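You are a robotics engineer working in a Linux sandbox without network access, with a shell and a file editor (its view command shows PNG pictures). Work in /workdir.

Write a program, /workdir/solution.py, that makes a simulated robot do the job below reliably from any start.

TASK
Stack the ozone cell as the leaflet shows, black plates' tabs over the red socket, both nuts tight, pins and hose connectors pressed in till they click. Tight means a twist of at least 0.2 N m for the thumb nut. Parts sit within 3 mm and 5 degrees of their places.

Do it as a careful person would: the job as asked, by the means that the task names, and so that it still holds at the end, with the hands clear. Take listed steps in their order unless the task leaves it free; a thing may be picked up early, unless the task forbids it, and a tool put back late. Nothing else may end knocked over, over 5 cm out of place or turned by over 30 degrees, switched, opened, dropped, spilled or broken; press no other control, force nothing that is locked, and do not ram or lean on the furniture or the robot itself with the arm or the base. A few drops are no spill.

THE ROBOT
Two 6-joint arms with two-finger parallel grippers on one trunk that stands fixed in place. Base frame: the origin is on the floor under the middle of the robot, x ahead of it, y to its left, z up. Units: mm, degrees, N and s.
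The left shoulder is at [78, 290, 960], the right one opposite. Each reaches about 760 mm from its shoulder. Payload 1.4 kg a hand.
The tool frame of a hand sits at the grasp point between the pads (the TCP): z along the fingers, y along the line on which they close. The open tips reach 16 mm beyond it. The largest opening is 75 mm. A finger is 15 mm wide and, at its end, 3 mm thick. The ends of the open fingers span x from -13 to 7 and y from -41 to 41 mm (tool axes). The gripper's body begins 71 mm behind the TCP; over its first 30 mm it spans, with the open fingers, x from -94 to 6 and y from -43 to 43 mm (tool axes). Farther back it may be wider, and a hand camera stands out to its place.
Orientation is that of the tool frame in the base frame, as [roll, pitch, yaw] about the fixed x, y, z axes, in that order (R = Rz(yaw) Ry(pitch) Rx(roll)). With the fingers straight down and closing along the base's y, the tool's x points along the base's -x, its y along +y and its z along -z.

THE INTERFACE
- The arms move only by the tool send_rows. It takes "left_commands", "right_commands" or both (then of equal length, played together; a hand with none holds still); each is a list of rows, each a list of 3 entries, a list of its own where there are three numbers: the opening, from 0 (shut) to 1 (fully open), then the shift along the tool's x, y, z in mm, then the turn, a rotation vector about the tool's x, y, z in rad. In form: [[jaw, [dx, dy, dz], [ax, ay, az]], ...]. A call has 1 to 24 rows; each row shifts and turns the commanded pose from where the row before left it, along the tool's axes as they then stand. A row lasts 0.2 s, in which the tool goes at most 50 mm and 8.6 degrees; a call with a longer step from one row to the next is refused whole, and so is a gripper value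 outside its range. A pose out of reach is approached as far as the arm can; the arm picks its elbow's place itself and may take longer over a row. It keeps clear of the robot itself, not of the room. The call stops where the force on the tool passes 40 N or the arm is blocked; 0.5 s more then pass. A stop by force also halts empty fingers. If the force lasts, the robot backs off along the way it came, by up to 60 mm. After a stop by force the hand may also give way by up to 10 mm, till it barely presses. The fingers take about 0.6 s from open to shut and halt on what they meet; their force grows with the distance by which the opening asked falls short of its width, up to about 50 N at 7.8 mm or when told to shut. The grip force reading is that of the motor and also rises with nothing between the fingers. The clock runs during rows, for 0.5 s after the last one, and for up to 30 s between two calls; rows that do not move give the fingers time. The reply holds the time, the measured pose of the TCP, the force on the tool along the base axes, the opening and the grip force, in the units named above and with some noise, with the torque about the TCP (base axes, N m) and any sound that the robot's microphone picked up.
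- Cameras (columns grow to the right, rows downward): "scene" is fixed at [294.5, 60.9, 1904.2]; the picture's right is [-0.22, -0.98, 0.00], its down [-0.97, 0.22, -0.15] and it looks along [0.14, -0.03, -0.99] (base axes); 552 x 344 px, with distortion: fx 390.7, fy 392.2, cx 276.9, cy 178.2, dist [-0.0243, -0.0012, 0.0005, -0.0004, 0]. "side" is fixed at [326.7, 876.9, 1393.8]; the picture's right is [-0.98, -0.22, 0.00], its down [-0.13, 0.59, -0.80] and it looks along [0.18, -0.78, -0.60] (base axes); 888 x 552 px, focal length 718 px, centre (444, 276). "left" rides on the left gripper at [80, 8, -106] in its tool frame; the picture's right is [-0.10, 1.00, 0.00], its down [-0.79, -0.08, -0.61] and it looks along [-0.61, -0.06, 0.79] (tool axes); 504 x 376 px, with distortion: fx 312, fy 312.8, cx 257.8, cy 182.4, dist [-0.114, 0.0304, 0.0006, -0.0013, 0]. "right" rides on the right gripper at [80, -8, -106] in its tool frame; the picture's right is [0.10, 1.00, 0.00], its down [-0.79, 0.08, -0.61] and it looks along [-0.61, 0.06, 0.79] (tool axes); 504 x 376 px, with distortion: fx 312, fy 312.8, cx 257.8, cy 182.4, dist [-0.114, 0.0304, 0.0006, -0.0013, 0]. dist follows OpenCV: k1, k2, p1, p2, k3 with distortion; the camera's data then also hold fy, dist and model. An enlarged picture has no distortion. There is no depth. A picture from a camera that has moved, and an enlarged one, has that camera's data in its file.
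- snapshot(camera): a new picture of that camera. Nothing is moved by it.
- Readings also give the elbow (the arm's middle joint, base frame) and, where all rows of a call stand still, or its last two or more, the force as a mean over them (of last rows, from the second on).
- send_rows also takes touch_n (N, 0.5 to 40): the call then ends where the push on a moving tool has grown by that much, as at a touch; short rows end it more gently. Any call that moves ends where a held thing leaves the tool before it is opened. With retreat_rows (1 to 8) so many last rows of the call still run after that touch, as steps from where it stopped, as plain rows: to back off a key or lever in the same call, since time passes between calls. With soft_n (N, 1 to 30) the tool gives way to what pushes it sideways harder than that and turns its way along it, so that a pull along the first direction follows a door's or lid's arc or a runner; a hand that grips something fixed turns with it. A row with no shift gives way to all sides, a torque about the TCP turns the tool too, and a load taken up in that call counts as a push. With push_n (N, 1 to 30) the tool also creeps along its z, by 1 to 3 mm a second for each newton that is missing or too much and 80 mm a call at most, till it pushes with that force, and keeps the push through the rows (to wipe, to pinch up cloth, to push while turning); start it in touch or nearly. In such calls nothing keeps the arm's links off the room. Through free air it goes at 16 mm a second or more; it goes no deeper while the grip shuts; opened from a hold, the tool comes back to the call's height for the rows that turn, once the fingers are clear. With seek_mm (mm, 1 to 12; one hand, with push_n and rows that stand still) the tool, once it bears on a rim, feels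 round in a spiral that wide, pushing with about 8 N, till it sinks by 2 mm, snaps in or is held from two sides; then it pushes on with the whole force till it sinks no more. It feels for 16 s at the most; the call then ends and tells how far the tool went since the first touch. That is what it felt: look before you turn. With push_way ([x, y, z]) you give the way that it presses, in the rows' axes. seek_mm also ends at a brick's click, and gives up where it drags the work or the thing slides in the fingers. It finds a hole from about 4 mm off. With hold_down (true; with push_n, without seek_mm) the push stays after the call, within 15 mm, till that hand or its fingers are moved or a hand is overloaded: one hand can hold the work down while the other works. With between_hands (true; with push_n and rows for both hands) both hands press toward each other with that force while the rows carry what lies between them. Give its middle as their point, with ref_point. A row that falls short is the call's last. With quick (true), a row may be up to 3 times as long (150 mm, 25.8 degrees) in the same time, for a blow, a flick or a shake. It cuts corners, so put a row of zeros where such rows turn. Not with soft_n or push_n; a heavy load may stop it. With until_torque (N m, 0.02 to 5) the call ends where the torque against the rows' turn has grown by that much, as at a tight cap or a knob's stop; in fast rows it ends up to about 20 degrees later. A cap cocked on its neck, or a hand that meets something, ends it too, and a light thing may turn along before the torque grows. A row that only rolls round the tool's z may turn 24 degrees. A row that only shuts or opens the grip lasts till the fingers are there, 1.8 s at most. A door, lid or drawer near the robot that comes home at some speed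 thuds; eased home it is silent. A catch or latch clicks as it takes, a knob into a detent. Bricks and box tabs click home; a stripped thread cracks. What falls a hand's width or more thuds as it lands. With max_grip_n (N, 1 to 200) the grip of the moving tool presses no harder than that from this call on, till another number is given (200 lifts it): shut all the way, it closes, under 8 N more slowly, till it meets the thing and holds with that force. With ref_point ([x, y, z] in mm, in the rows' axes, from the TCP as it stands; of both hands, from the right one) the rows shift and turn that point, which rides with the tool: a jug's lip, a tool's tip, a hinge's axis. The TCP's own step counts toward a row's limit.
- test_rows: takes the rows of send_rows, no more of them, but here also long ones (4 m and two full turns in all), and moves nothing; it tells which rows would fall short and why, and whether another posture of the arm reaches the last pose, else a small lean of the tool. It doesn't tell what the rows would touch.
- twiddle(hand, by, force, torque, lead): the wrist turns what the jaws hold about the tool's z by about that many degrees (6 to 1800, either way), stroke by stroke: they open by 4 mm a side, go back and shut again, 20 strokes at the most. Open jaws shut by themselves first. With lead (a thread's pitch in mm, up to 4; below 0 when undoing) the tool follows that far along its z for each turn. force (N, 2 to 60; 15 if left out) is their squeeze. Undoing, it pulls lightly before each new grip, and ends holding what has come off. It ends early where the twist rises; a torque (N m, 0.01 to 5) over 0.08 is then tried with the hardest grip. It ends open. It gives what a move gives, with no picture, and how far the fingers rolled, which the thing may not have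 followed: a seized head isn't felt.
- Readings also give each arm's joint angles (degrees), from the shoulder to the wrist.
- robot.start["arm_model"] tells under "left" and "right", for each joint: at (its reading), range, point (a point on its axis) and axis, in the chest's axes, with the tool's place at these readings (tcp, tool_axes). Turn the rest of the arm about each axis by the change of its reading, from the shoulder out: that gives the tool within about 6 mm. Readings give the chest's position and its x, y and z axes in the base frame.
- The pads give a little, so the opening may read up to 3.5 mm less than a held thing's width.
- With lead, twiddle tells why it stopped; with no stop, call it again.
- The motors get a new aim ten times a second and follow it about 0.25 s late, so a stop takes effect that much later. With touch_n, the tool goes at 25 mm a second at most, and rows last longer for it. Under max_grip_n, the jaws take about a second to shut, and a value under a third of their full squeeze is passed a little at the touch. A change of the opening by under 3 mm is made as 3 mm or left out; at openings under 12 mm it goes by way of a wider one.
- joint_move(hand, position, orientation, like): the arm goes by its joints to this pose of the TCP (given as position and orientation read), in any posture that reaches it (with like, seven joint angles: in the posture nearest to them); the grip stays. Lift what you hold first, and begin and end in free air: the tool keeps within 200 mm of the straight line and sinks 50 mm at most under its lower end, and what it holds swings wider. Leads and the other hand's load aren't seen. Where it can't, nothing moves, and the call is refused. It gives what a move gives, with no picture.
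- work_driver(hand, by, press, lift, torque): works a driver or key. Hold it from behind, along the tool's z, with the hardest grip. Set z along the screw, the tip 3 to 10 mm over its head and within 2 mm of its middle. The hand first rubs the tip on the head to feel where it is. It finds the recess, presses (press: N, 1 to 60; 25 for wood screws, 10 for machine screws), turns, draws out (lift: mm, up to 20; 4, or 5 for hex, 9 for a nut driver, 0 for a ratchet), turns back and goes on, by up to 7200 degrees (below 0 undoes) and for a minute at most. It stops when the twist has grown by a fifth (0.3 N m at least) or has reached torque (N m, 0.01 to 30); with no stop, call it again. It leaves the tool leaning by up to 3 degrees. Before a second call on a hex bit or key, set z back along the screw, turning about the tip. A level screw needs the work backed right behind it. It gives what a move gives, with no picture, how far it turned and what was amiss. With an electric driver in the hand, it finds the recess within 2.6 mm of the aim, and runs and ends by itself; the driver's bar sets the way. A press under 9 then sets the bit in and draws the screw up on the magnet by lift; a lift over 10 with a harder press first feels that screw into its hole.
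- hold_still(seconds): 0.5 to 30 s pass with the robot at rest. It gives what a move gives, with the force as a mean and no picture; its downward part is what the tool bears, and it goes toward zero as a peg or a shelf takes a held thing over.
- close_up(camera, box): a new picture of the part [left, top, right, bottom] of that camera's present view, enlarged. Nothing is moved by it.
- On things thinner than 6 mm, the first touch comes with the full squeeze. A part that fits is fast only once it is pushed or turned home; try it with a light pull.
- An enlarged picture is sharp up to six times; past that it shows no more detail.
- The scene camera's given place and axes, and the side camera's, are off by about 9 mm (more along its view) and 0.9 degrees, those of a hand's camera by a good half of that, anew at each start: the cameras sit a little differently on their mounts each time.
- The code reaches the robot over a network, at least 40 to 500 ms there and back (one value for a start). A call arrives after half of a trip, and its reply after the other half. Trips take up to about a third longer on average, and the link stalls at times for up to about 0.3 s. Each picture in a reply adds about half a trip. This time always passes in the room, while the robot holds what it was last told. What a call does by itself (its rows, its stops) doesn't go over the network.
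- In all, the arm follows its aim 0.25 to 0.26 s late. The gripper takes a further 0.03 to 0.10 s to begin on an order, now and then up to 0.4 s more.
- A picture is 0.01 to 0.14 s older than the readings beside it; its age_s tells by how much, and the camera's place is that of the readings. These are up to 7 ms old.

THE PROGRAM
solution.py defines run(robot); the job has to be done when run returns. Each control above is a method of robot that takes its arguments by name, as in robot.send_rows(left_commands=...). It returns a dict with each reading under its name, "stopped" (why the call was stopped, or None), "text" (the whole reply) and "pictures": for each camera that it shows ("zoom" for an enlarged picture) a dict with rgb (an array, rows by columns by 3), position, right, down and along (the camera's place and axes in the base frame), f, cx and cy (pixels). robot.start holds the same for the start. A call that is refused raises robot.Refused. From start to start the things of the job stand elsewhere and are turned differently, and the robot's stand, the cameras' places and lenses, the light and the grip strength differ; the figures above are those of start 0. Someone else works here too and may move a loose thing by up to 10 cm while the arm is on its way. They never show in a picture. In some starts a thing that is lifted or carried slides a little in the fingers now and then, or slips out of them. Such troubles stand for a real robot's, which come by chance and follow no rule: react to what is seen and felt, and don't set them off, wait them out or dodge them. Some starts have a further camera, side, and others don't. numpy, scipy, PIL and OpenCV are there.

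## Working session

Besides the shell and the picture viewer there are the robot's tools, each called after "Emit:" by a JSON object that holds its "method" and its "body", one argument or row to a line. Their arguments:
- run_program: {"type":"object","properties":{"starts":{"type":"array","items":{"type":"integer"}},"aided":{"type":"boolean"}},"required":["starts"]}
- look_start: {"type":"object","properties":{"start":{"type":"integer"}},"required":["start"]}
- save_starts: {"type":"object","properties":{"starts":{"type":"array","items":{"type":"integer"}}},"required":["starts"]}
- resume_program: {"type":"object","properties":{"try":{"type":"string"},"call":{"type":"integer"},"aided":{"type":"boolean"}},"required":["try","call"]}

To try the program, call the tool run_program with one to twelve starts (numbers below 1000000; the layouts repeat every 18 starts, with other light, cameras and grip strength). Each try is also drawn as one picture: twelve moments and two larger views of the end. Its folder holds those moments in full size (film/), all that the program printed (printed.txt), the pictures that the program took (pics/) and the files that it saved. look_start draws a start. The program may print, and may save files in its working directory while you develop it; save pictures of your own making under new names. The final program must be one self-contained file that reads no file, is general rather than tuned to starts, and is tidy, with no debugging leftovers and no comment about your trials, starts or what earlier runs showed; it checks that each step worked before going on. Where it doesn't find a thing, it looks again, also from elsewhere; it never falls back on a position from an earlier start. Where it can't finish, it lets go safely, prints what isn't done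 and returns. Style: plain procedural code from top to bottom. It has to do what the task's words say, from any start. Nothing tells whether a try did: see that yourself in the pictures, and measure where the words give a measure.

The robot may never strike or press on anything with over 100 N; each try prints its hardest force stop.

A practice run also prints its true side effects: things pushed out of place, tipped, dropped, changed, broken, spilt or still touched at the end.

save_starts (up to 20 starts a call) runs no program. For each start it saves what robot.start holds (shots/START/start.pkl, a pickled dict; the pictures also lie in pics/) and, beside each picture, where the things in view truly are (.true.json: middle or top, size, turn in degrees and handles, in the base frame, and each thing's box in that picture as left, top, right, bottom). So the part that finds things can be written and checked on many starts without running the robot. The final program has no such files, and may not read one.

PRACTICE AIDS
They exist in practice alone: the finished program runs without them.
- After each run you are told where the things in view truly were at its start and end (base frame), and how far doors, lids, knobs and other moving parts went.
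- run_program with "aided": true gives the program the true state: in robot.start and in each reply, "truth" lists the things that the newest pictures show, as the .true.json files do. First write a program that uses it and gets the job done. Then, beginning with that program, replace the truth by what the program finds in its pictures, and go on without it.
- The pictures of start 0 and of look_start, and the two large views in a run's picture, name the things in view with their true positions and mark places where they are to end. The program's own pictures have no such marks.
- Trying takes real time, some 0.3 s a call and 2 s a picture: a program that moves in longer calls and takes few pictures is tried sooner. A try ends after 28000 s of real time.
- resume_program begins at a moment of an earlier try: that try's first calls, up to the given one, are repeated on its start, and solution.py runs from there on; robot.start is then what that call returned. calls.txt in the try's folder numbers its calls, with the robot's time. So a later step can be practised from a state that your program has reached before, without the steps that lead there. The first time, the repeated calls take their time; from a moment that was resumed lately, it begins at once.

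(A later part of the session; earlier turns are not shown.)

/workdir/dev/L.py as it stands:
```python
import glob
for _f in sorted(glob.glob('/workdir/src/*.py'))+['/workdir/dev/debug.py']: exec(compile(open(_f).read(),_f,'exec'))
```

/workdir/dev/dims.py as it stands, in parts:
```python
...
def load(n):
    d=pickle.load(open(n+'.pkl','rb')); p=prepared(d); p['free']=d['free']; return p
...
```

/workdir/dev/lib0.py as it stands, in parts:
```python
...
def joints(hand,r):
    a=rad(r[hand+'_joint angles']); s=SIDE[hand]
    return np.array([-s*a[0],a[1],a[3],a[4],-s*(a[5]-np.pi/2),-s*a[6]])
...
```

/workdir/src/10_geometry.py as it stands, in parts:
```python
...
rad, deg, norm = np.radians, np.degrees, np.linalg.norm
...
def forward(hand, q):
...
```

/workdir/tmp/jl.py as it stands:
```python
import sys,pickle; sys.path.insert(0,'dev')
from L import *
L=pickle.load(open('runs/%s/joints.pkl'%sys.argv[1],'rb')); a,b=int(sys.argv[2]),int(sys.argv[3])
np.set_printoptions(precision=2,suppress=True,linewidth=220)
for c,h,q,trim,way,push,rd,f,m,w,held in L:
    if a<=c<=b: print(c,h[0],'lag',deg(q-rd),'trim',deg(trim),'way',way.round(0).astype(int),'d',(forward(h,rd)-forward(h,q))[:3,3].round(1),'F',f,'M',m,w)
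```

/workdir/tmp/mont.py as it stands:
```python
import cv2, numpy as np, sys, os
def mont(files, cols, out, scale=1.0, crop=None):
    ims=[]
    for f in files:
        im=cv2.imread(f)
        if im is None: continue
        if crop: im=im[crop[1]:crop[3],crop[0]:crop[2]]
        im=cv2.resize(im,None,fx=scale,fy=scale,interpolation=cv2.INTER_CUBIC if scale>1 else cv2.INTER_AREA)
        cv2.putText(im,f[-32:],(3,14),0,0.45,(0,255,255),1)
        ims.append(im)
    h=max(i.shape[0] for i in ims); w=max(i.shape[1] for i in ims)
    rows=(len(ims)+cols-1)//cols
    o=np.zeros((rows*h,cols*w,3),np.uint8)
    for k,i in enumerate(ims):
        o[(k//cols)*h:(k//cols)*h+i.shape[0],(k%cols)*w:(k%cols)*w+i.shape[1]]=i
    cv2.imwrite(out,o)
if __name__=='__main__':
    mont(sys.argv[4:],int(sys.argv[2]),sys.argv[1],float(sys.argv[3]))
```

```bash
cd /workdir
cat > tmp/lg.sh <<'E'
#!/bin/bash
# condensed log
grep -vE "^[0-9]+ (base|learn|at|  at|held|lifted) " /workdir/runs/$1/log.txt | sed -E 's/ <p[0-9]+>//' | cut -c1-${2:-150}
E
chmod +x tmp/lg.sh; tmp/lg.sh 022_start6; for s in 9 0 13; do grep -E "^[0-9]+ (left|right) " runs/022_start$s/log.txt; done
```

```text
8 survey 23
34 CK start clock 96.2 real 88
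34 left [-0.2 -0.4 1.3 0.2 -3.8 2.8] [2.2 -12.3 4.6] [82.2 9.2 -111. ]
34 right [0.2 -0.1 0.9 1.1 -2.5 -0.4] [11.7 -9.3 2.2] [78.5 -9.5 -106.7]
34 move 0 gasket [440. 350.6 756.9] l[w10 10/0>10/0 d4]
39 look gasket (1.00 231 0.10) [439.7 350.7 756.9]
41 down -1.34 [-1.2 0.1 -1.3] (-0.80 -0.10 0.80)
50 land 0 0.25 [1.4 0.8 82.9] (-1.70 1.10 0.40) 8.80
51 low 24.0 32.1 (1.10 -0.60 3.70) 8.80
54 set 0.98 [0.5 -0.6 1.4 0.2 1.2 -178.9]
54 CK 0 clock 154.9 real 162
54 move 1 black plate [521.4 360.7 756.9] l[w52 15/0>15/0 d7]
57 look black plate (0.86 318 0.54) [521.4 360.8 756.9]
59 down -1.93 [-2.3 -0.5 -1.9] (0.00 0.00 0.70)
69 land 0 0.49 [1. 0.7 82.4] (-3.00 1.50 -1.20) 51.0
70 low 29.0 39.1 (0.30 -0.20 0.00) 51.0
73 set 0.96 [0. 0.6 -0.2 -0. 0.2 0. ]
73 CK 1 clock 209.0 real 232
73 move 2 gasket [497.1 -230.9 757. ] r[w10 30/0>30/0 d5]
79 look gasket (0.99 248 0.18) [497.1 -230.9 757. ]
81 down -0.89 [-0.6 0.5 -0.9] (0.70 0.10 0.70)
90 land 0 0.42 [-0.8 1.6 82.9] (-2.40 -1.00 0.70) 8.80
91 low 31.0 38.9 (0.00 -0.60 0.50) 8.80
94 set 0.96 [0.4 -0.6 0.2 -0.1 -0.2 -0. ]
94 CK 2 clock 271.1 real 307
94 move 3 grey plate [578.8 -246.2 757. ] r[w52 0/0>0/0 d0]@497,-231,757
98 look grey plate (0.76 279 0.56) [578.7 -246.1 757.1]
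101 down -1.48 [0.4 0.1 -1.5] (-1.60 -0.10 0.10)
111 move 3 grey plate [497.8 -233.3 757. ] r[w52 35/0>35/0 d6]
114 look grey plate (0.77 266 0.25) [499.1 -233.3 757. ]
117 down 0.01 [1.2 0.8 0. ] (-0.70 -0.60 0.70)
129 land 0 0.71 [-1.3 0.6 84.8] (-1.30 -0.90 -0.20) 51.0
130 low 36.0 45.3 (-0.50 -0.90 -1.00) 51.0
133 set 0.76 [-0.4 0.3 0.5 0.4 -0.1 -0.1]
133 CK 3 clock 382.4 real 459
133 move 4 gasket [357.1 340. 757.3] l[w10 10/0>10/0 d5]
138 look gasket (0.99 209 1.89) [357.1 340.1 757.2]
142 down -1.41 [-1.5 0. -1.4] (-0.70 -0.30 0.40)
152 land 0 0.42 [1.1 0.7 81.7] (1.50 -1.00 1.10) 8.80
153 low 38.0 47.1 (-0.30 -0.30 0.00) 8.80
156 set 0.97 [0. -0.9 0.9 0. -1.1 179. ]
156 CK 4 clock 450.6 real 537
156 move 5 black plate [660. -260.1 756.9] r-drag165(l39,o66)
162 look black plate (0.87 196 1.65) [660.1 -260.1 756.8]
166 drag 21.7 [4.5 -0.7 1.9] (3.70 0.50 -0.50)
167 drag 43.5 [5.4 -0.3 6. ] (2.20 -0.60 0.60)
168 drag 65.2 [6.9 0.7 7.7] (2.50 -0.60 0.90)
169 drag 87.0 [7.4 0.8 7.5] (2.70 -0.50 1.10)
170 drag 108.7 [8.5 0.5 6.7] (0.90 -0.40 2.40)
171 drag 130.5 [10.2 1.9 6.9] (2.30 0.10 2.30)
172 drag 152.2 [9.8 0.7 6.5] (1.90 -1.50 2.30)
173 drag 174.0 [9.8 2.6 6.3] (2.20 -0.40 2.60)
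175 move 5 black plate [496.5 -231.7 756.8] r[w52 35/0>35/0 d7]
178 look black plate (0.73 352 9.70) [511. -228.3 756.8]
180 down -0.81 [-1.6 0.9 -0.8] (-1.50 -1.20 0.80)
191 land 0 0.31 [-0.6 0.8 82.7] (-1.70 -1.80 -0.90) 51.0
192 low 43.0 53.9 (0.40 -0.20 0.00) 51.0
195 set 0.84 [1. -0.3 -0.3 -0.2 -0.1 -0.1]
195 CK 5 clock 567.7 real 673
195 move 6 gasket [413.9 -217.1 757.1] r[w10 30/0>30/0 d4]
198 look gasket (0.98 248 0.35) [413.9 -217.1 757. ]
201 down 0.44 [-0.3 0.5 0.4] (0.20 -0.90 0.40)
211 land 0 0.45 [-0.7 1. 85.3] (0.40 -0.50 1.20) 8.80
212 low 45.0 50.5 (0.20 -0.20 1.00) 8.80
215 set 0.97 [0.4 -0.1 0.2 -0.2 -0.1 0. ]
215 CK 6 clock 625.3 real 740
215 move 7 grey plate [604.5 370.3 757. ] l-drag42(l29,o66)
221 look grey plate (0.93 261 2.06) [604.6 370.3 757. ]
224 drag 16.7 [4.1 1.1 4.5] (2.70 -0.20 -1.20)
225 drag 33.3 [7.3 1.1 7.2] (2.90 -0.30 0.40)
226 drag 50.0 [8.8 1.3 8.3] (2.70 0.50 1.30)
228 move 7 grey plate [562.9 365.3 757. ] l[w52 20/0>20/0 d6]
231 look grey plate (0.73 352 4.86) [571.9 367. 757. ]
233 down -2.28 [-0.7 -0.1 -2.3] (1.60 0.30 0.10)
243 land 0 0.57 [0.4 1.3 82.2] (1.30 -1.30 -0.80) 51.3
244 low 50.0 60.9 (-1.30 0.40 3.50) 51.3
247 set 0.75 [1.3 -0.6 0.7 0.5 0.1 -0. ]
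247 CK 7 clock 718.0 real 834
247 move 8 gasket [631.7 -27.8 756.9] r[w10 45/-5>45/-5 d6]
253 look gasket (0.98 269 1.25) [631.8 -27.9 756.8]
256 down -6.86 [-1.1 -0.4 -6.9] (-2.40 -1.20 1.60)
265 land 0 0.31 [0.3 1.4 84.2] (-0.60 0.50 0.10) 8.80
266 low 52.0 63.9 (-0.10 0.00 1.60) 9.20
269 set 0.91 [-0.2 -0.3 0.4 1.2 -0.1 -0.1]
269 CK 8 clock 779.1 real 872
269 move 9 end plate [620.9 142.9 739.8] l[w58 25/0>25/0 d0]
275 look end plate (0.96 418 1.82) [620.9 142.9 739.8]
280 down 1.37 [1.1 -0.2 1.4] (0.20 -0.70 3.60)
290 land 0 0.26 [1.2 1.2 83.6] (-1.20 -0.80 -0.30) 57.1
291 low 57.0 59.0 (-1.00 -0.80 -0.10) 57.1
294 set 0.95 [0.1 0.1 0.1 -0.2 -0.1 -0.1]
294 CK 9 clock 848.6 real 932
294 move 10 bush [362.6 166.8 740. ] l[w18 0/0>0/0 d0]
298 look bush (0.84 135 0.90) [362.6 166.8 740. ]
301 down 0.34 [-1. 0.8 0.3] (-0.40 0.20 2.40)
309 land 0 0.47 [62.8 1.6 83.7] (-1.20 0.00 0.20) 16.7
310 low 69.0 75.7 (-0.70 -1.10 -0.60) 16.7
313 set 0.58 [-1.1 1.2 -5.4 -0.6 -1.4 -44.7]
313 CK 10 clock 894.9 real 971
313 move 11 bush [442.1 -110. 740. ] r[w18 20/0>20/0 d0]
319 look bush (0.86 132 1.72) [442.2 -109.8 740.1]
324 down 0.86 [1.2 1.3 0.9] (-0.60 0.00 4.20)
332 land 0 0.24 [-62.1 0.1 87.8] (-0.10 -1.40 1.60) 16.3
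333 low 69.0 68.7 (1.70 0.80 2.30) 16.3
336 set 0.86 [0.2 0.1 -0.3 -0.5 0.4 -104.5]
336 CK 11 clock 949.7 real 1024
37 left [0.3 -0.2 -0.2 -5.5 0.3 -0.4] [-22.8 -2.8 1.8] [72.6 6.3 -93.8]
37 right [-0.1 -0. 0.2 2.1 1.1 -2.7] [10.4 1.8 1.6] [85.8 -10.2 -104.6]
36 left [-0.1 -0.5 0.9 -2.5 -0.4 -2.4] [-1.9 8. 3.4] [86.6 5. -108.4]
36 right [0.6 0.1 1. 0.7 3. -5.8] [10.4 14. 5.7] [83.7 -6.9 -112.8]
36 left [0. -0.5 0. -3.4 3. 7.6] [-19.7 1.4 0.5] [77.3 7.5 -101.3]
36 right [0.4 -0.1 0.5 0.8 2.6 -0.7] [-4. 1.4 1.3] [81.3 -3.6 -102.4]
```

```bash
cd /workdir && tmp/lg.sh 022_start9 | grep -E "move|land|TROUBLE|EXC|TEXT|low|set" | tail -32; tail -3 runs/022_start9/log.txt | head -2 | cut -c400-900; echo; tmp/lg.sh 022_start0 | grep -E "move|land|TROUBLE|EXC|TEXT" | head -70
```

```text
122 set 0.81 [-0.4 0.5 0.8 0.3 -0.1 -0.5]
122 move 4 gasket [359.5 324.3 757.1] l[w10 25/0>25/0 d5]
140 land 0 0.31 [1.5 0.2 81.7] (-2.00 0.10 -0.70) 8.70
141 low 38.0 45.2 (0.40 -0.30 -0.70) 8.70
144 set 1.00 [0. 0. 0.3 -0.2 0.4 -178.8]
144 move 5 black plate [634.5 -257.3 756.9] r-drag41(l35,o66)
158 move 5 black plate [592.5 -256.7 756.9] r[w52 25/-5>25/-5 d11]
172 land 0 0.33 [-0.6 1.1 85.3] (1.00 -0.20 0.90) 50.8
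173 low 43.0 54.7 (2.50 1.00 1.80) 50.9
176 set 0.88 [1.1 0.4 0.3 -0.2 -0. -0.1]
176 move 6 gasket [384.5 -253.5 757. ] r[w10 25/0>25/0 d5]
195 land 0 0.22 [-1.2 1.1 82.6] (-1.30 -2.10 -0.10) 8.90
196 low 45.0 53.9 (0.60 0.00 1.40) 8.90
199 set 0.97 [0.6 -1.1 0.4 0. -0.1 -0.1]
199 move 7 grey plate [608.9 304.9 756.9] l-drag83(l34,o66)
214 move 7 grey plate [526.2 310.4 756.8] l[w52 -15/0>-15/0 d5]
231 land 0 0.35 [0.9 0.7 78.6] (4.00 -1.30 -0.70) 51.4
232 low 50.0 57.3 (0.20 -0.50 0.30) 51.4
235 set 0.79 [-0. -0.4 1.2 -0.1 -0.4 0.1]
235 move 8 gasket [653.1 -53.9 756.9] r[w29 35/0>35/0 d7]
255 land 0 0.48 [-0.4 -0.6 90.4] (-1.90 -0.30 1.50) 27.7
259 land 1 0.35 [-1.3 -0.1 92.7] (-2.80 -2.70 3.90) 27.7
264 land 2 0.47 [1.3 0.2 92.4] (-2.20 -2.10 4.10) 27.7
271 land 3 0.51 [-0.8 0.9 92.9] (-2.30 -2.30 3.40) 27.7
278 land 4 0.60 [-0.8 -1.2 84.9] (-1.00 -1.00 1.30) 27.7
279 low 52.0 74.5 (-1.90 -3.60 6.00) 27.7
282 set 0.00 [0. 0. 0. 0. 0. 0.]
282 TROUBLE no end plate can be reached
294 TROUBLE no end plate can be reached
301 TROUBLE no end plate can be reached
308 TROUBLE no end plate can be reached
315 EXC Traceback (most recent call last): File "solution.py", line 1842, in run try: f(robot) ~^^^^^^^ File "solution.py", line 1850, in run attempt(



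36 move 0 gasket [533.5 375.5 757. ] l[w10 35/0>35/0 d5]
54 land 0 0.12 [0.2 1.4 83. ] (-0.60 0.60 -1.00) 8.80
58 move 1 black plate [616.3 375.6 756.9] l-drag83(l35,o66)
70 move 1 black plate [533.1 374.2 756.9] l[w52 -10/-5>-10/-5 d9]
85 land 0 0.55 [0.8 1.3 81.1] (-4.40 0.70 -0.80) 50.8
89 move 2 gasket [488.7 -175.5 757. ] l[w10 40/5>40/5 d7]
95 TROUBLE the fingers do not get down beside the gasket
106 move 2 gasket [486.7 -177.3 757. ] l[w10 40/5>40/5 d7]
113 TROUBLE the fingers do not get down beside the gasket
123 move 2 gasket [488.6 -176.1 757. ] l[w10 40/5>40/5 d7]
142 land 0 0.36 [1.1 1.1 83. ] (-1.40 -0.50 0.90) 9.20
146 move 3 grey plate [571.4 -175.3 757.2] r[w52 0/0>0/0 d0]@487,-172,757
165 move 3 grey plate [485.7 -173.6 757. ] l[w52 45/0>45/0 d7]
171 TROUBLE the grey plate is not where it was
182 move 3 grey plate [488.6 -171.6 757. ] l[w52 45/0>45/0 d7]
194 TEXT stopped in row 4 (left hand): the held thing left the tool; the commanded pose is now the measured one
194 TROUBLE the left arm was stopped: stopped in row 4 (left hand): the held thing left the tool; the commanded pose is now the measured one
204 move 3 grey plate [492.5 -167.5 757. ] r[w52 0/0>0/0 d0]@487,-172,757
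220 move 3 grey plate [486.2 -170.6 757. ] l[w52 45/0>45/0 d6]
243 land 0 0.40 [0.7 1.1 83.2] (3.20 0.20 -1.10) 51.2
247 move 4 gasket [448.4 373. 757.2] l[w10 30/0>30/0 d5]
267 land 0 0.62 [1.2 1. 84.7] (-0.40 -0.60 1.10) 8.80
271 move 5 black plate [653.4 -174.7 756.8] r-drag165(l39,o66)
289 move 5 black plate [487.5 -174.9 756.9] l[w52 45/0>45/0 d6]
295 TROUBLE the black plate is not where it was
306 move 5 black plate [503.6 -172.8 757. ] r[w52 0/0>0/0 d0]@487,-172,757
322 move 5 black plate [486.1 -171. 757. ] l[w52 45/0>45/0 d6]
341 land 0 0.18 [-0.3 1.3 84.4] (0.40 -0.20 0.10) 50.8
345 move 6 gasket [404.4 -174.7 756.7] l[w10 30/0>30/0 d5]
361 land 0 0.29 [-3.3 -2. 98.6] (-2.40 1.20 2.60) 9.60
366 land 1 0.53 [-3.1 -2.8 98.9] (-3.00 1.30 3.20) 9.60
373 land 2 0.46 [-0.8 -2.3 98.9] (-2.20 0.40 4.50) 9.60
380 land 3 0.57 [-3.4 -0.4 99.6] (-1.00 0.60 3.50) 9.60
384 land 4 0.24 [-3. -3.3 98.9] (-2.60 -0.20 3.60) 9.60
390 land 5 0.62 [-3.8 -2.4 98.5] (0.10 0.30 4.60) 9.60
395 land 6 0.33 [-0.7 -3.1 98.8] (0.50 -0.20 3.50) 9.60
403 land 7 0.37 [-1.1 -0.4 98.3] (-2.90 0.70 4.00) 9.60
405 TROUBLE the gasket does not go over the studs
421 move 6 gasket [403.3 -173.2 757. ] l[w10 30/0>30/0 d5]
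439 land 0 0.31 [0.5 1.4 84.8] (-0.70 0.20 -0.50) 9.00
443 move 7 grey plate [697.7 376.2 757. ] l-drag165(l44,o0)
458 move 7 grey plate [531.7 373.4 757. ] l[w52 -30/0>-30/0 d5]
461 TROUBLE the grey plate is not where it was
471 move 7 grey plate [667.6 376.7 757. ] l-drag124(l45,o66)
486 move 7 grey plate [542.7 374.6 756.9] l[w52 -30/0>-30/0 d5]
504 land 0 0.61 [0.8 1.2 85.4] (-0.30 -0.30 -0.20) 51.4
508 TROUBLE no gasket can be reached
517 TROUBLE no gasket can be reached
522 TROUBLE no gasket can be reached
527 TROUBLE no gasket can be reached
532 EXC Traceback (most recent call last): File "solution.py", line 1842, in run try: f(robot) ~^^^^^^^ File "solution.py", line 1850, in run attempt(
```

```bash
cd /workdir && tmp/lg.sh 022_start13 | tail -42
```

```text
9 survey 23
36 CK start clock 95.9 real 84
36 left [0. -0.5 0. -3.4 3. 7.6] [-19.7 1.4 0.5] [77.3 7.5 -101.3]
36 right [0.4 -0.1 0.5 0.8 2.6 -0.7] [-4. 1.4 1.3] [81.3 -3.6 -102.4]
36 move 0 gasket [422.1 423. 757. ] l[w10 10/0>10/0 d4]
41 look gasket (0.96 232 0.25) [422.5 423.1 757. ]
43 down -0.24 [-0.4 0.2 -0.2] (-0.40 -0.40 0.60)
55 land 0 0.53 [0.5 1.4 79.4] (-1.30 0.20 -0.50) 8.90
56 low 24.0 31.3 (0.40 -0.70 3.10) 8.90
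59 set 0.99 [0.9 0.5 0.6 0.2 0.1 178.8]
59 CK 0 clock 165.8 real 187
59 move 1 black plate [505.6 426.3 756.7] l[w52 5/0>5/0 d6]
62 look black plate (0.83 323 2.62) [505.6 426.3 756.7]
65 down 0.59 [0.4 0.8 0.6] (0.00 0.00 0.50)
75 land 0 0.50 [0.2 1.1 79.7] (-0.20 0.10 -0.80) 51.1
76 low 29.0 75.9 (-1.30 -0.50 14.9) 51.1
79 set 0.00 [0. 0. 0. 0. 0. -0.]
79 CK 1 clock 219.3 real 258
79 move 2 gasket [438.1 -126.9 757.1] l[w10 30/0>30/0 d5]
82 look gasket (0.64 100 6.37) [437.7 -126.9 757.1]
82 TROUBLE the gasket is not where it was
94 move 2 gasket [437.2 -146.6 757. ] l[w10 35/0>35/0 d5]
98 look gasket (0.84 272 9.19) [437.5 -146.1 757.1]
102 down -0.41 [-0.5 0.5 -0.4] (-1.60 0.90 0.90)
115 land 0 0.56 [-1.1 0.5 93.2] (-1.90 1.70 3.90) 8.70
120 land 1 0.52 [-1.2 0.8 93.9] (-3.10 2.10 3.50) 8.70
127 land 2 0.38 [-0. 1. 93.6] (-0.70 0.50 4.30) 8.70
134 land 3 0.16 [-2.3 2.9 94. ] (-2.30 1.30 4.70) 8.70
143 land 4 0.59 [-1.9 -1.7 93.7] (-2.40 0.60 4.20) 8.70
152 land 5 0.91 [-2.2 0.4 93.9] (-3.10 1.10 2.90) 8.70
159 land 6 0.38 [-1. -0.5 93.1] (-3.00 0.80 4.70) 8.70
163 land 7 0.24 [-0.3 2.6 93.9] (-1.80 1.40 4.10) 8.70
165 TROUBLE the gasket does not go over the studs
184 move 2 gasket [463.4 -85.1 757. ] l[w10 30/0>30/0 d5]
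188 look gasket (0.43 344 4.02) [463.4 -85.1 757. ]
188 TROUBLE the gasket is not where it was
199 move 2 gasket [459.5 -73.7 757. ] l[w10 10/5>10/5 d5]
204 look gasket (0.30 269 2.20) [459.5 -73.7 757. ]
204 TROUBLE the gasket is not where it was
216 EXC Traceback (most recent call last): File "solution.py", line 1842, in run try: f(robot) ~^^^^^^^ File "solution.py", line 1850, in run attempt(
216 CK exc clock 582.7 real 814
```

View /workdir/runs/022_start13/film.png

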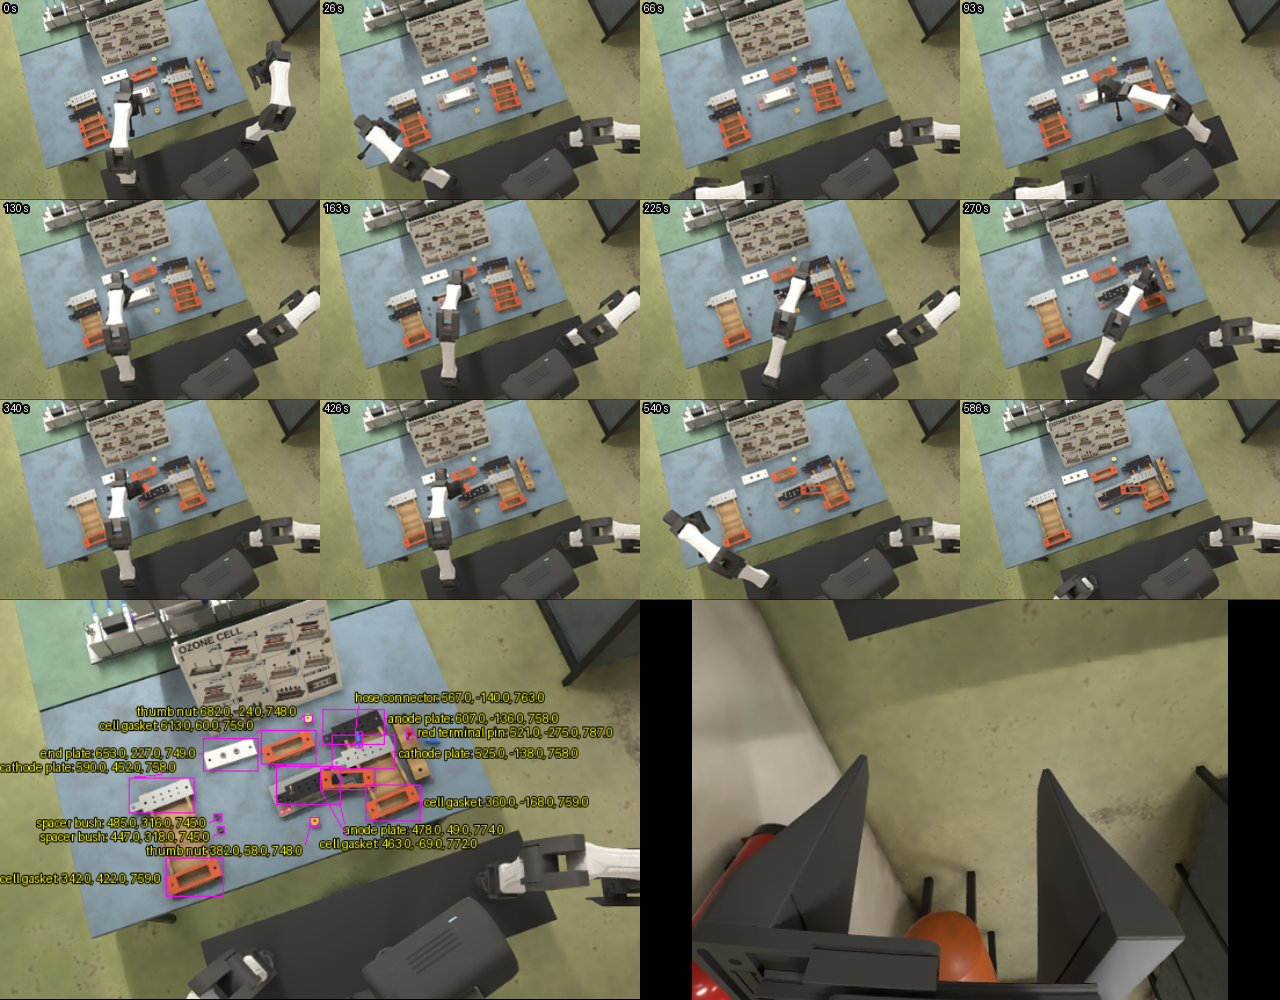

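```bash
cd /workdir && python3 tmp/jl.py 022_start13 74 78; grep EXC runs/022_start13/log.txt | cut -c500-900; grep -E "^(89|9[0-5]|16[5-9]|17[01]|18[2-9]|19[0-4]|29[0-5]|35[0-9]|36[0-6]|44[3-9]|45[0-9]|46[01]) " runs/022_start0/log.txt | cut -c1-170
```

```text
74 l lag [-0.03  0.13  0.43 -0.26 -0.14 -0.05] trim [ 0.01 -0.09 -0.79  0.49  0.1   0.22] way [ 1  1  1 -1  1  1] d [ 1.  -0.5  2.7] F [-0.2, -0.8, 0.2] M [0.03, 0.03, 0.01] 51.1
75 l lag [-0.04 -0.    0.37  0.36 -0.17 -0.26] trim [ 0.01 -0.09 -0.79  0.49  0.1   0.22] way [ 1  1  1 -1  1  1] d [ 3.1 -1.3  1. ] F [-0.2, 0.1, -0.8] M [0.05, -0.01, 0.03] 51.1
76 l lag [ 0.06  3.53  2.59 -5.62  0.07 -0.05] trim [ 0.01 -0.09 -0.79  0.49  0.1   0.22] way [ 1  1  1 -1  1  1] d [-0.9  0.  39.5] F [-1.3, -0.5, 14.9] M [-0.12, -0.02, -0.09] 51.1
77 l lag [ 0.07 -0.87  1.14 -0.93  0.13  0.06] trim [ 0.01 -0.09 -0.79  0.49  0.1   0.22] way [ 1  1  1 -1  1  1] d [-0.4 -0.1 -1.8] F [1.1, -0.7, -0.4] M [0.04, 0.0, -0.01] 65.1
78 l lag [-0.   -0.12  0.53 -0.49  0.1  -0.02] trim [ 0.01 -0.09 -0.79  0.49  0.1   0.22] way [ 1 -1 -1  1  1  1] d [0.4 0.2 1.4] F [1.0, 0.6, -0.7] M [0.02, -0.01, -0.01] 65.1

89 set 0.76 [0.7 0.4 1.3 -0. 0.5 -0.1] <p089>
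89 CK 1 clock 240.8 real 296
89 move 2 gasket [488.7 -175.5 757. ] l[w10 40/5>40/5 d7]
93 look gasket (0.97 295 7.25) [486.7 -177.3 757. ] <p093>
95 down 8.97 [1.8 -2.8 9. ] (-0.30 0.30 1.60)
95 TROUBLE the fingers do not get down beside the gasket
165 move 3 grey plate [485.7 -173.6 757. ] l[w52 45/0>45/0 d7]
171 look grey plate (0.58 370 3.38) [485.7 -173.6 757. ] <p171>
171 TROUBLE the grey plate is not where it was
182 move 3 grey plate [488.6 -171.6 757. ] l[w52 45/0>45/0 d7]
187 look grey plate (0.83 376 20.3) [490.7 -177.9 757.6] <p187>
190 down -0.24 [0.4 0.5 -0.2] (-0.20 0.00 1.80)
194 TEXT stopped in row 4 (left hand): the held thing left the tool; the commanded pose is now the measured one
194 TROUBLE the left arm was stopped: stopped in row 4 (left hand): the held thing left the tool; the commanded pose is now the measured one
295 look black plate (0.33 357 8.14) [487.5 -174.9 756.9] <p295>
295 TROUBLE the black plate is not where it was
351 down -2.26 [-0.5 -0.3 -2.3] (-1.80 2.80 1.10)
357 held gasket 0.39 292 [4.2 -0. 1. 0.3 -1.3 0.1] 9.60
357 base (nut nut) (0.84 57 0.08) [0.1 -0.7 1. -2.1 -0.7 -2.2] <p357>
361 land 0 0.29 [-3.3 -2. 98.6] (-2.40 1.20 2.60) 9.60
362 held gasket 0.41 293 [5. 0. 1.4 -1. -0.9 0. ] 9.60
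362 base (gasket bush nut nut) (0.90 69 0.05) [0.2 -0.7 0.9 -2.1 -0.9 -2.2] <p362>
362 at [-2. -2.9 99.2]
366 land 1 0.53 [-3.1 -2.8 98.9] (-3.00 1.30 3.20) 9.60
443 set 0.99 [0.3 0.1 0.3 0.6 0.2 0.2] <p443>
443 CK 6 clock 1166.0 real 1360
443 move 7 grey plate [697.7 376.2 757. ] l-drag165(l44,o0)
446 look grey plate (0.83 395 0.59) [697.7 376.2 757. ] <p446>
449 drag 21.7 [4.7 -1.4 4.6] (3.10 -0.10 -0.60)
450 drag 43.5 [4.9 -0.6 8.2] (2.40 -0.20 -0.60)
451 drag 65.2 [4.8 0.2 8.6] (2.00 -0.10 -0.50)
452 drag 87.0 [5.7 0.7 8. ] (1.90 0.90 0.10)
453 drag 108.7 [-3.3 1.1 -4.6] (1.60 0.10 -1.50)
454 drag 130.5 [-3. -0.2 -5.3] (0.30 0.00 -1.30)
455 drag 152.2 [-3.9 -0.3 -5.2] (1.90 0.40 -0.80)
456 drag 174.0 [-2.2 -0.3 -0.5] (1.70 0.10 -2.30)
458 move 7 grey plate [531.7 373.4 757. ] l[w52 -30/0>-30/0 d5]
461 look grey plate (0.18 330 3.91) [531.7 373.4 757. ] <p461>
461 TROUBLE the grey plate is not where it was
```

```bash
cd /workdir && python3 tmp/jl.py 022_start13 79 84 | cut -c1-60,120-250; sed -n '77,84p' runs/022_start13/calls.txt; cp runs/022_start13/film/06_*.png tmp/f1.png; python3 tmp/mont.py tmp/a.png 2 0.9 runs/022_start13/p{079,082}.jpg tmp/f1.png runs/022_start0/p357.jpg
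```

```text
80 l lag [-0.02 -0.03  0.77 -0.56  0.02 -0.04] trim [ 0.01 -.4 -0.3  3. ] F [2.1, -1.5, 0.8] M [0.02, 0.01, -0.02] 51.1
81 l lag [ -7.79   2.5    2.15 -19.06  24.19  -3.11] trim [  d [ 44.5 148.8  32.3] F [6.8, 22.3, 16.4] M [0.14, -0.07, -0.17] 51.1
83 l lag [ 0.64 -0.93  2.59 -1.55  0.86 -0.48] trim [ 0.01 -.1 -4.7  3. ] F [0.6, -1.3, 0.3] M [0.04, -0.02, 0.01] 63.1
84 l lag [ 0.33 -0.17  0.72 -0.62  0.1  -0.12] trim [ 0.01 -.1 -1.7  1.6] F [0.9, -1.8, -0.5] M [0.05, -0.02, -0.02] 63.1
77 216.9 s send_rows
78 219.3 s send_rows
79 219.6 s snapshot
80 221.6 s send_rows
81 224.8 s send_rows
82 225.1 s snapshot
83 226.7 s send_rows
84 229.4 s send_rows
```

View /workdir/tmp/a.png

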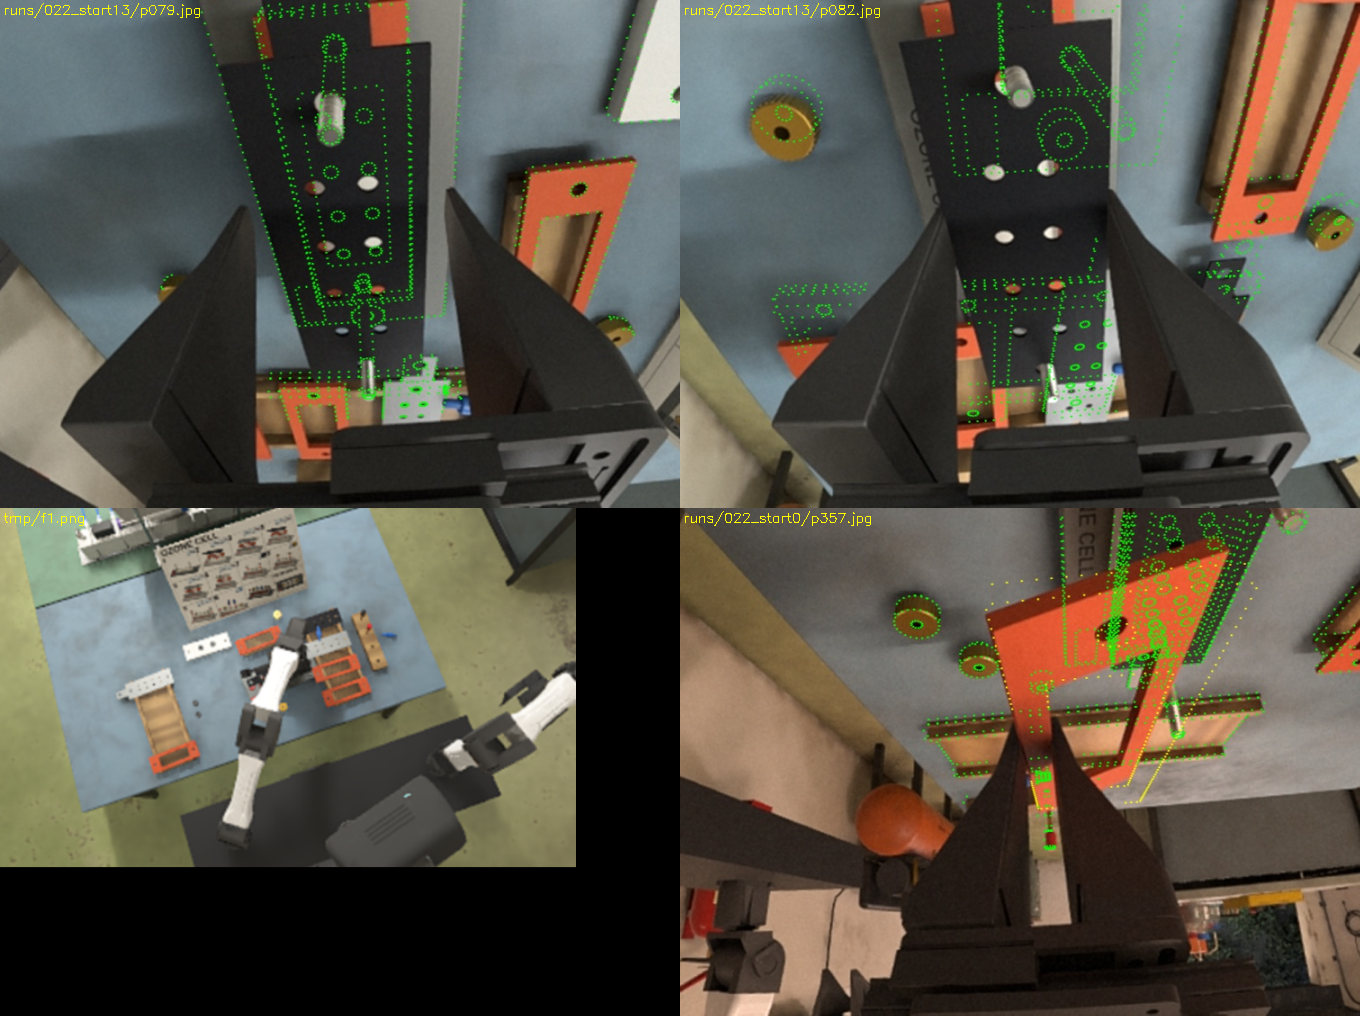

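```bash
cd /workdir
python3 - <<'E'
import sys,pickle; sys.path.insert(0,'dev')
from L import *
L=pickle.load(open('runs/022_start0/joints.pkl','rb'))
np.set_printoptions(precision=1,suppress=True,linewidth=220)
for c,h,q,trim,way,push,rd,f,m,w,held in L:
    if 92<=c<=95 or 188<=c<=194 or 349<=c<=353: print(c,h[0],'q',deg(q),'lag',deg(q-rd),'trim',deg(trim),'d',(forward(h,rd)-forward(h,q))[:3,3],'F',f,w)
E
python3 tmp/mont.py tmp/a.png 3 0.62 runs/022_start0/p{093,171,187,295,461,446}.jpg
```

```text
92 l q [-44.6  68.3  43.4  37.1  24.6  42.4] lag [ 0.1  0.2  0.9 -0.2 -0.4 -0.4] trim [-0.1 -0.4 -0.3 -0.2  0.3  0.1] d [ 1.7 -4.   7.8] F [-4.6, 4.7, -0.1] 23.2
94 l q [-44.8  69.5  46.4  31.4  25.1  41.8] lag [ 0.1  0.4  0.1  0.1 -0.1 -0.2] trim [-0.1 -0.4 -0.3 -0.2  0.3  0.1] d [ 0.7 -1.8  4.4] F [-2.9, 2.0, 0.9] 23.2
95 l q [-44.8  70.9  46.8  29.9  25.1  41.8] lag [ 0.   0.8 -0.   0.1 -0.1 -0.2] trim [-0.1 -0.4 -0.3 -0.2  0.3  0.1] d [ 1.8 -2.7  8.9] F [-0.3, 0.3, 1.6] 23.2
188 l q [-39.   71.7  44.3  32.8  34.7  43. ] lag [-0.1  0.2 -0.5  0.6 -0.2 -0.1] trim [ 0.1  0.  -0.5  0.2  0.5  0.1] d [ 0.6  0.5 -0.2] F [-0.1, -0.4, 0.8] 65.0
189 l q [-39.   72.8  44.6  31.8  34.7  43. ] lag [-0.1  0.1 -0.1  0.2 -0.3 -0.1] trim [ 0.1  0.  -0.5  0.2  0.5  0.1] d [ 0.6 -0.2  1.3] F [0.5, 0.5, 0.4] 65.0
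190 l q [-39.   72.9  44.6  31.8  34.7  43. ] lag [-0.1  0.3 -0.5  0.5 -0.3 -0.1] trim [ 0.1  0.  -0.5  0.2  0.5  0.1] d [0.8 0.1 1.3] F [-0.2, 0.0, 1.8] 65.0
191 l q [-39.   72.9  44.6  31.8  34.7  43. ] lag [-0.1 -0.2  0.3 -0.  -0.6 -0.3] trim [ 0.1  0.  -0.5  0.2  0.5  0.1] d [ 0.8 -0.7  1. ] F [0.3, -1.2, 1.6] 51.2
192 l q [-39.   71.7  44.2  33.3  34.7  43. ] lag [-0.2 -1.3  1.  -0.8 -0.6 -0.4] trim [ 0.1  0.  -0.5  0.2  0.5  0.1] d [-1.6  2.2 -8.3] F [0.7, -1.0, -2.2] 51.2
193 l q [-39.   70.   43.   36.3  34.7  43. ] lag [-0.3 -0.5 -0.1 -0.4 -0.5 -0.4] trim [ 0.1  0.  -0.5  0.2  0.5  0.1] d [-1.3  3.5 -6.2] F [3.7, -2.8, -2.7] 51.2
194 l q [-9.9 43.2 75.2 54.1 45.9 78.7] lag [ 28.8 -19.1  31.5  18.2  10.6  35.4] trim [ 0.1  0.  -0.5  0.2  0.5  0.1] d [  -2.9 -276.     5.4] F [-0.8, 0.4, -0.7] 0.0
349 l q [-52.7  65.9  49.9  40.5  18.6  35.5] lag [-0.   0.2  0.3 -0.  -0.4 -0.2] trim [-0.   0.2 -0.9  0.5  0.6  0.2] d [ 0.7 -2.1  3.5] F [-0.2, 1.0, 0.1] 22.6
350 l q [-52.7  67.   50.6  39.   18.6  35.5] lag [-0.   0.1  0.7 -0.4 -0.3 -0.2] trim [-0.   0.2 -0.9  0.5  0.6  0.2] d [ 0.6 -2.   3.9] F [-0.3, -0.7, 0.5] 22.6
351 l q [-52.7  67.5  50.6  39.   18.6  35.5] lag [-0.  -0.2  0.8 -0.6 -0.4 -0.3] trim [-0.   0.2 -0.9  0.5  0.6  0.2] d [ 0.4 -1.4  1.8] F [-1.8, 2.8, 1.1] 22.6
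352 l q [-52.7  67.5  50.6  39.   18.6  35.5] lag [-0.  -0.2  0.7 -0.4 -0.3 -0.2] trim [-0.   0.2 -0.9  0.5  0.6  0.2] d [ 0.7 -1.7  2. ] F [-0.9, -0.3, 1.0] 9.0
353 l q [-52.7  66.4  49.8  40.8  18.6  35.5] lag [-0.1 -0.4  0.5 -0.3 -0.5 -0.2] trim [-0.   0.2 -0.9  0.5  0.6  0.2] d [-0.1 -0.2 -1.4] F [0.7, -1.2, -1.8] 9.0
```

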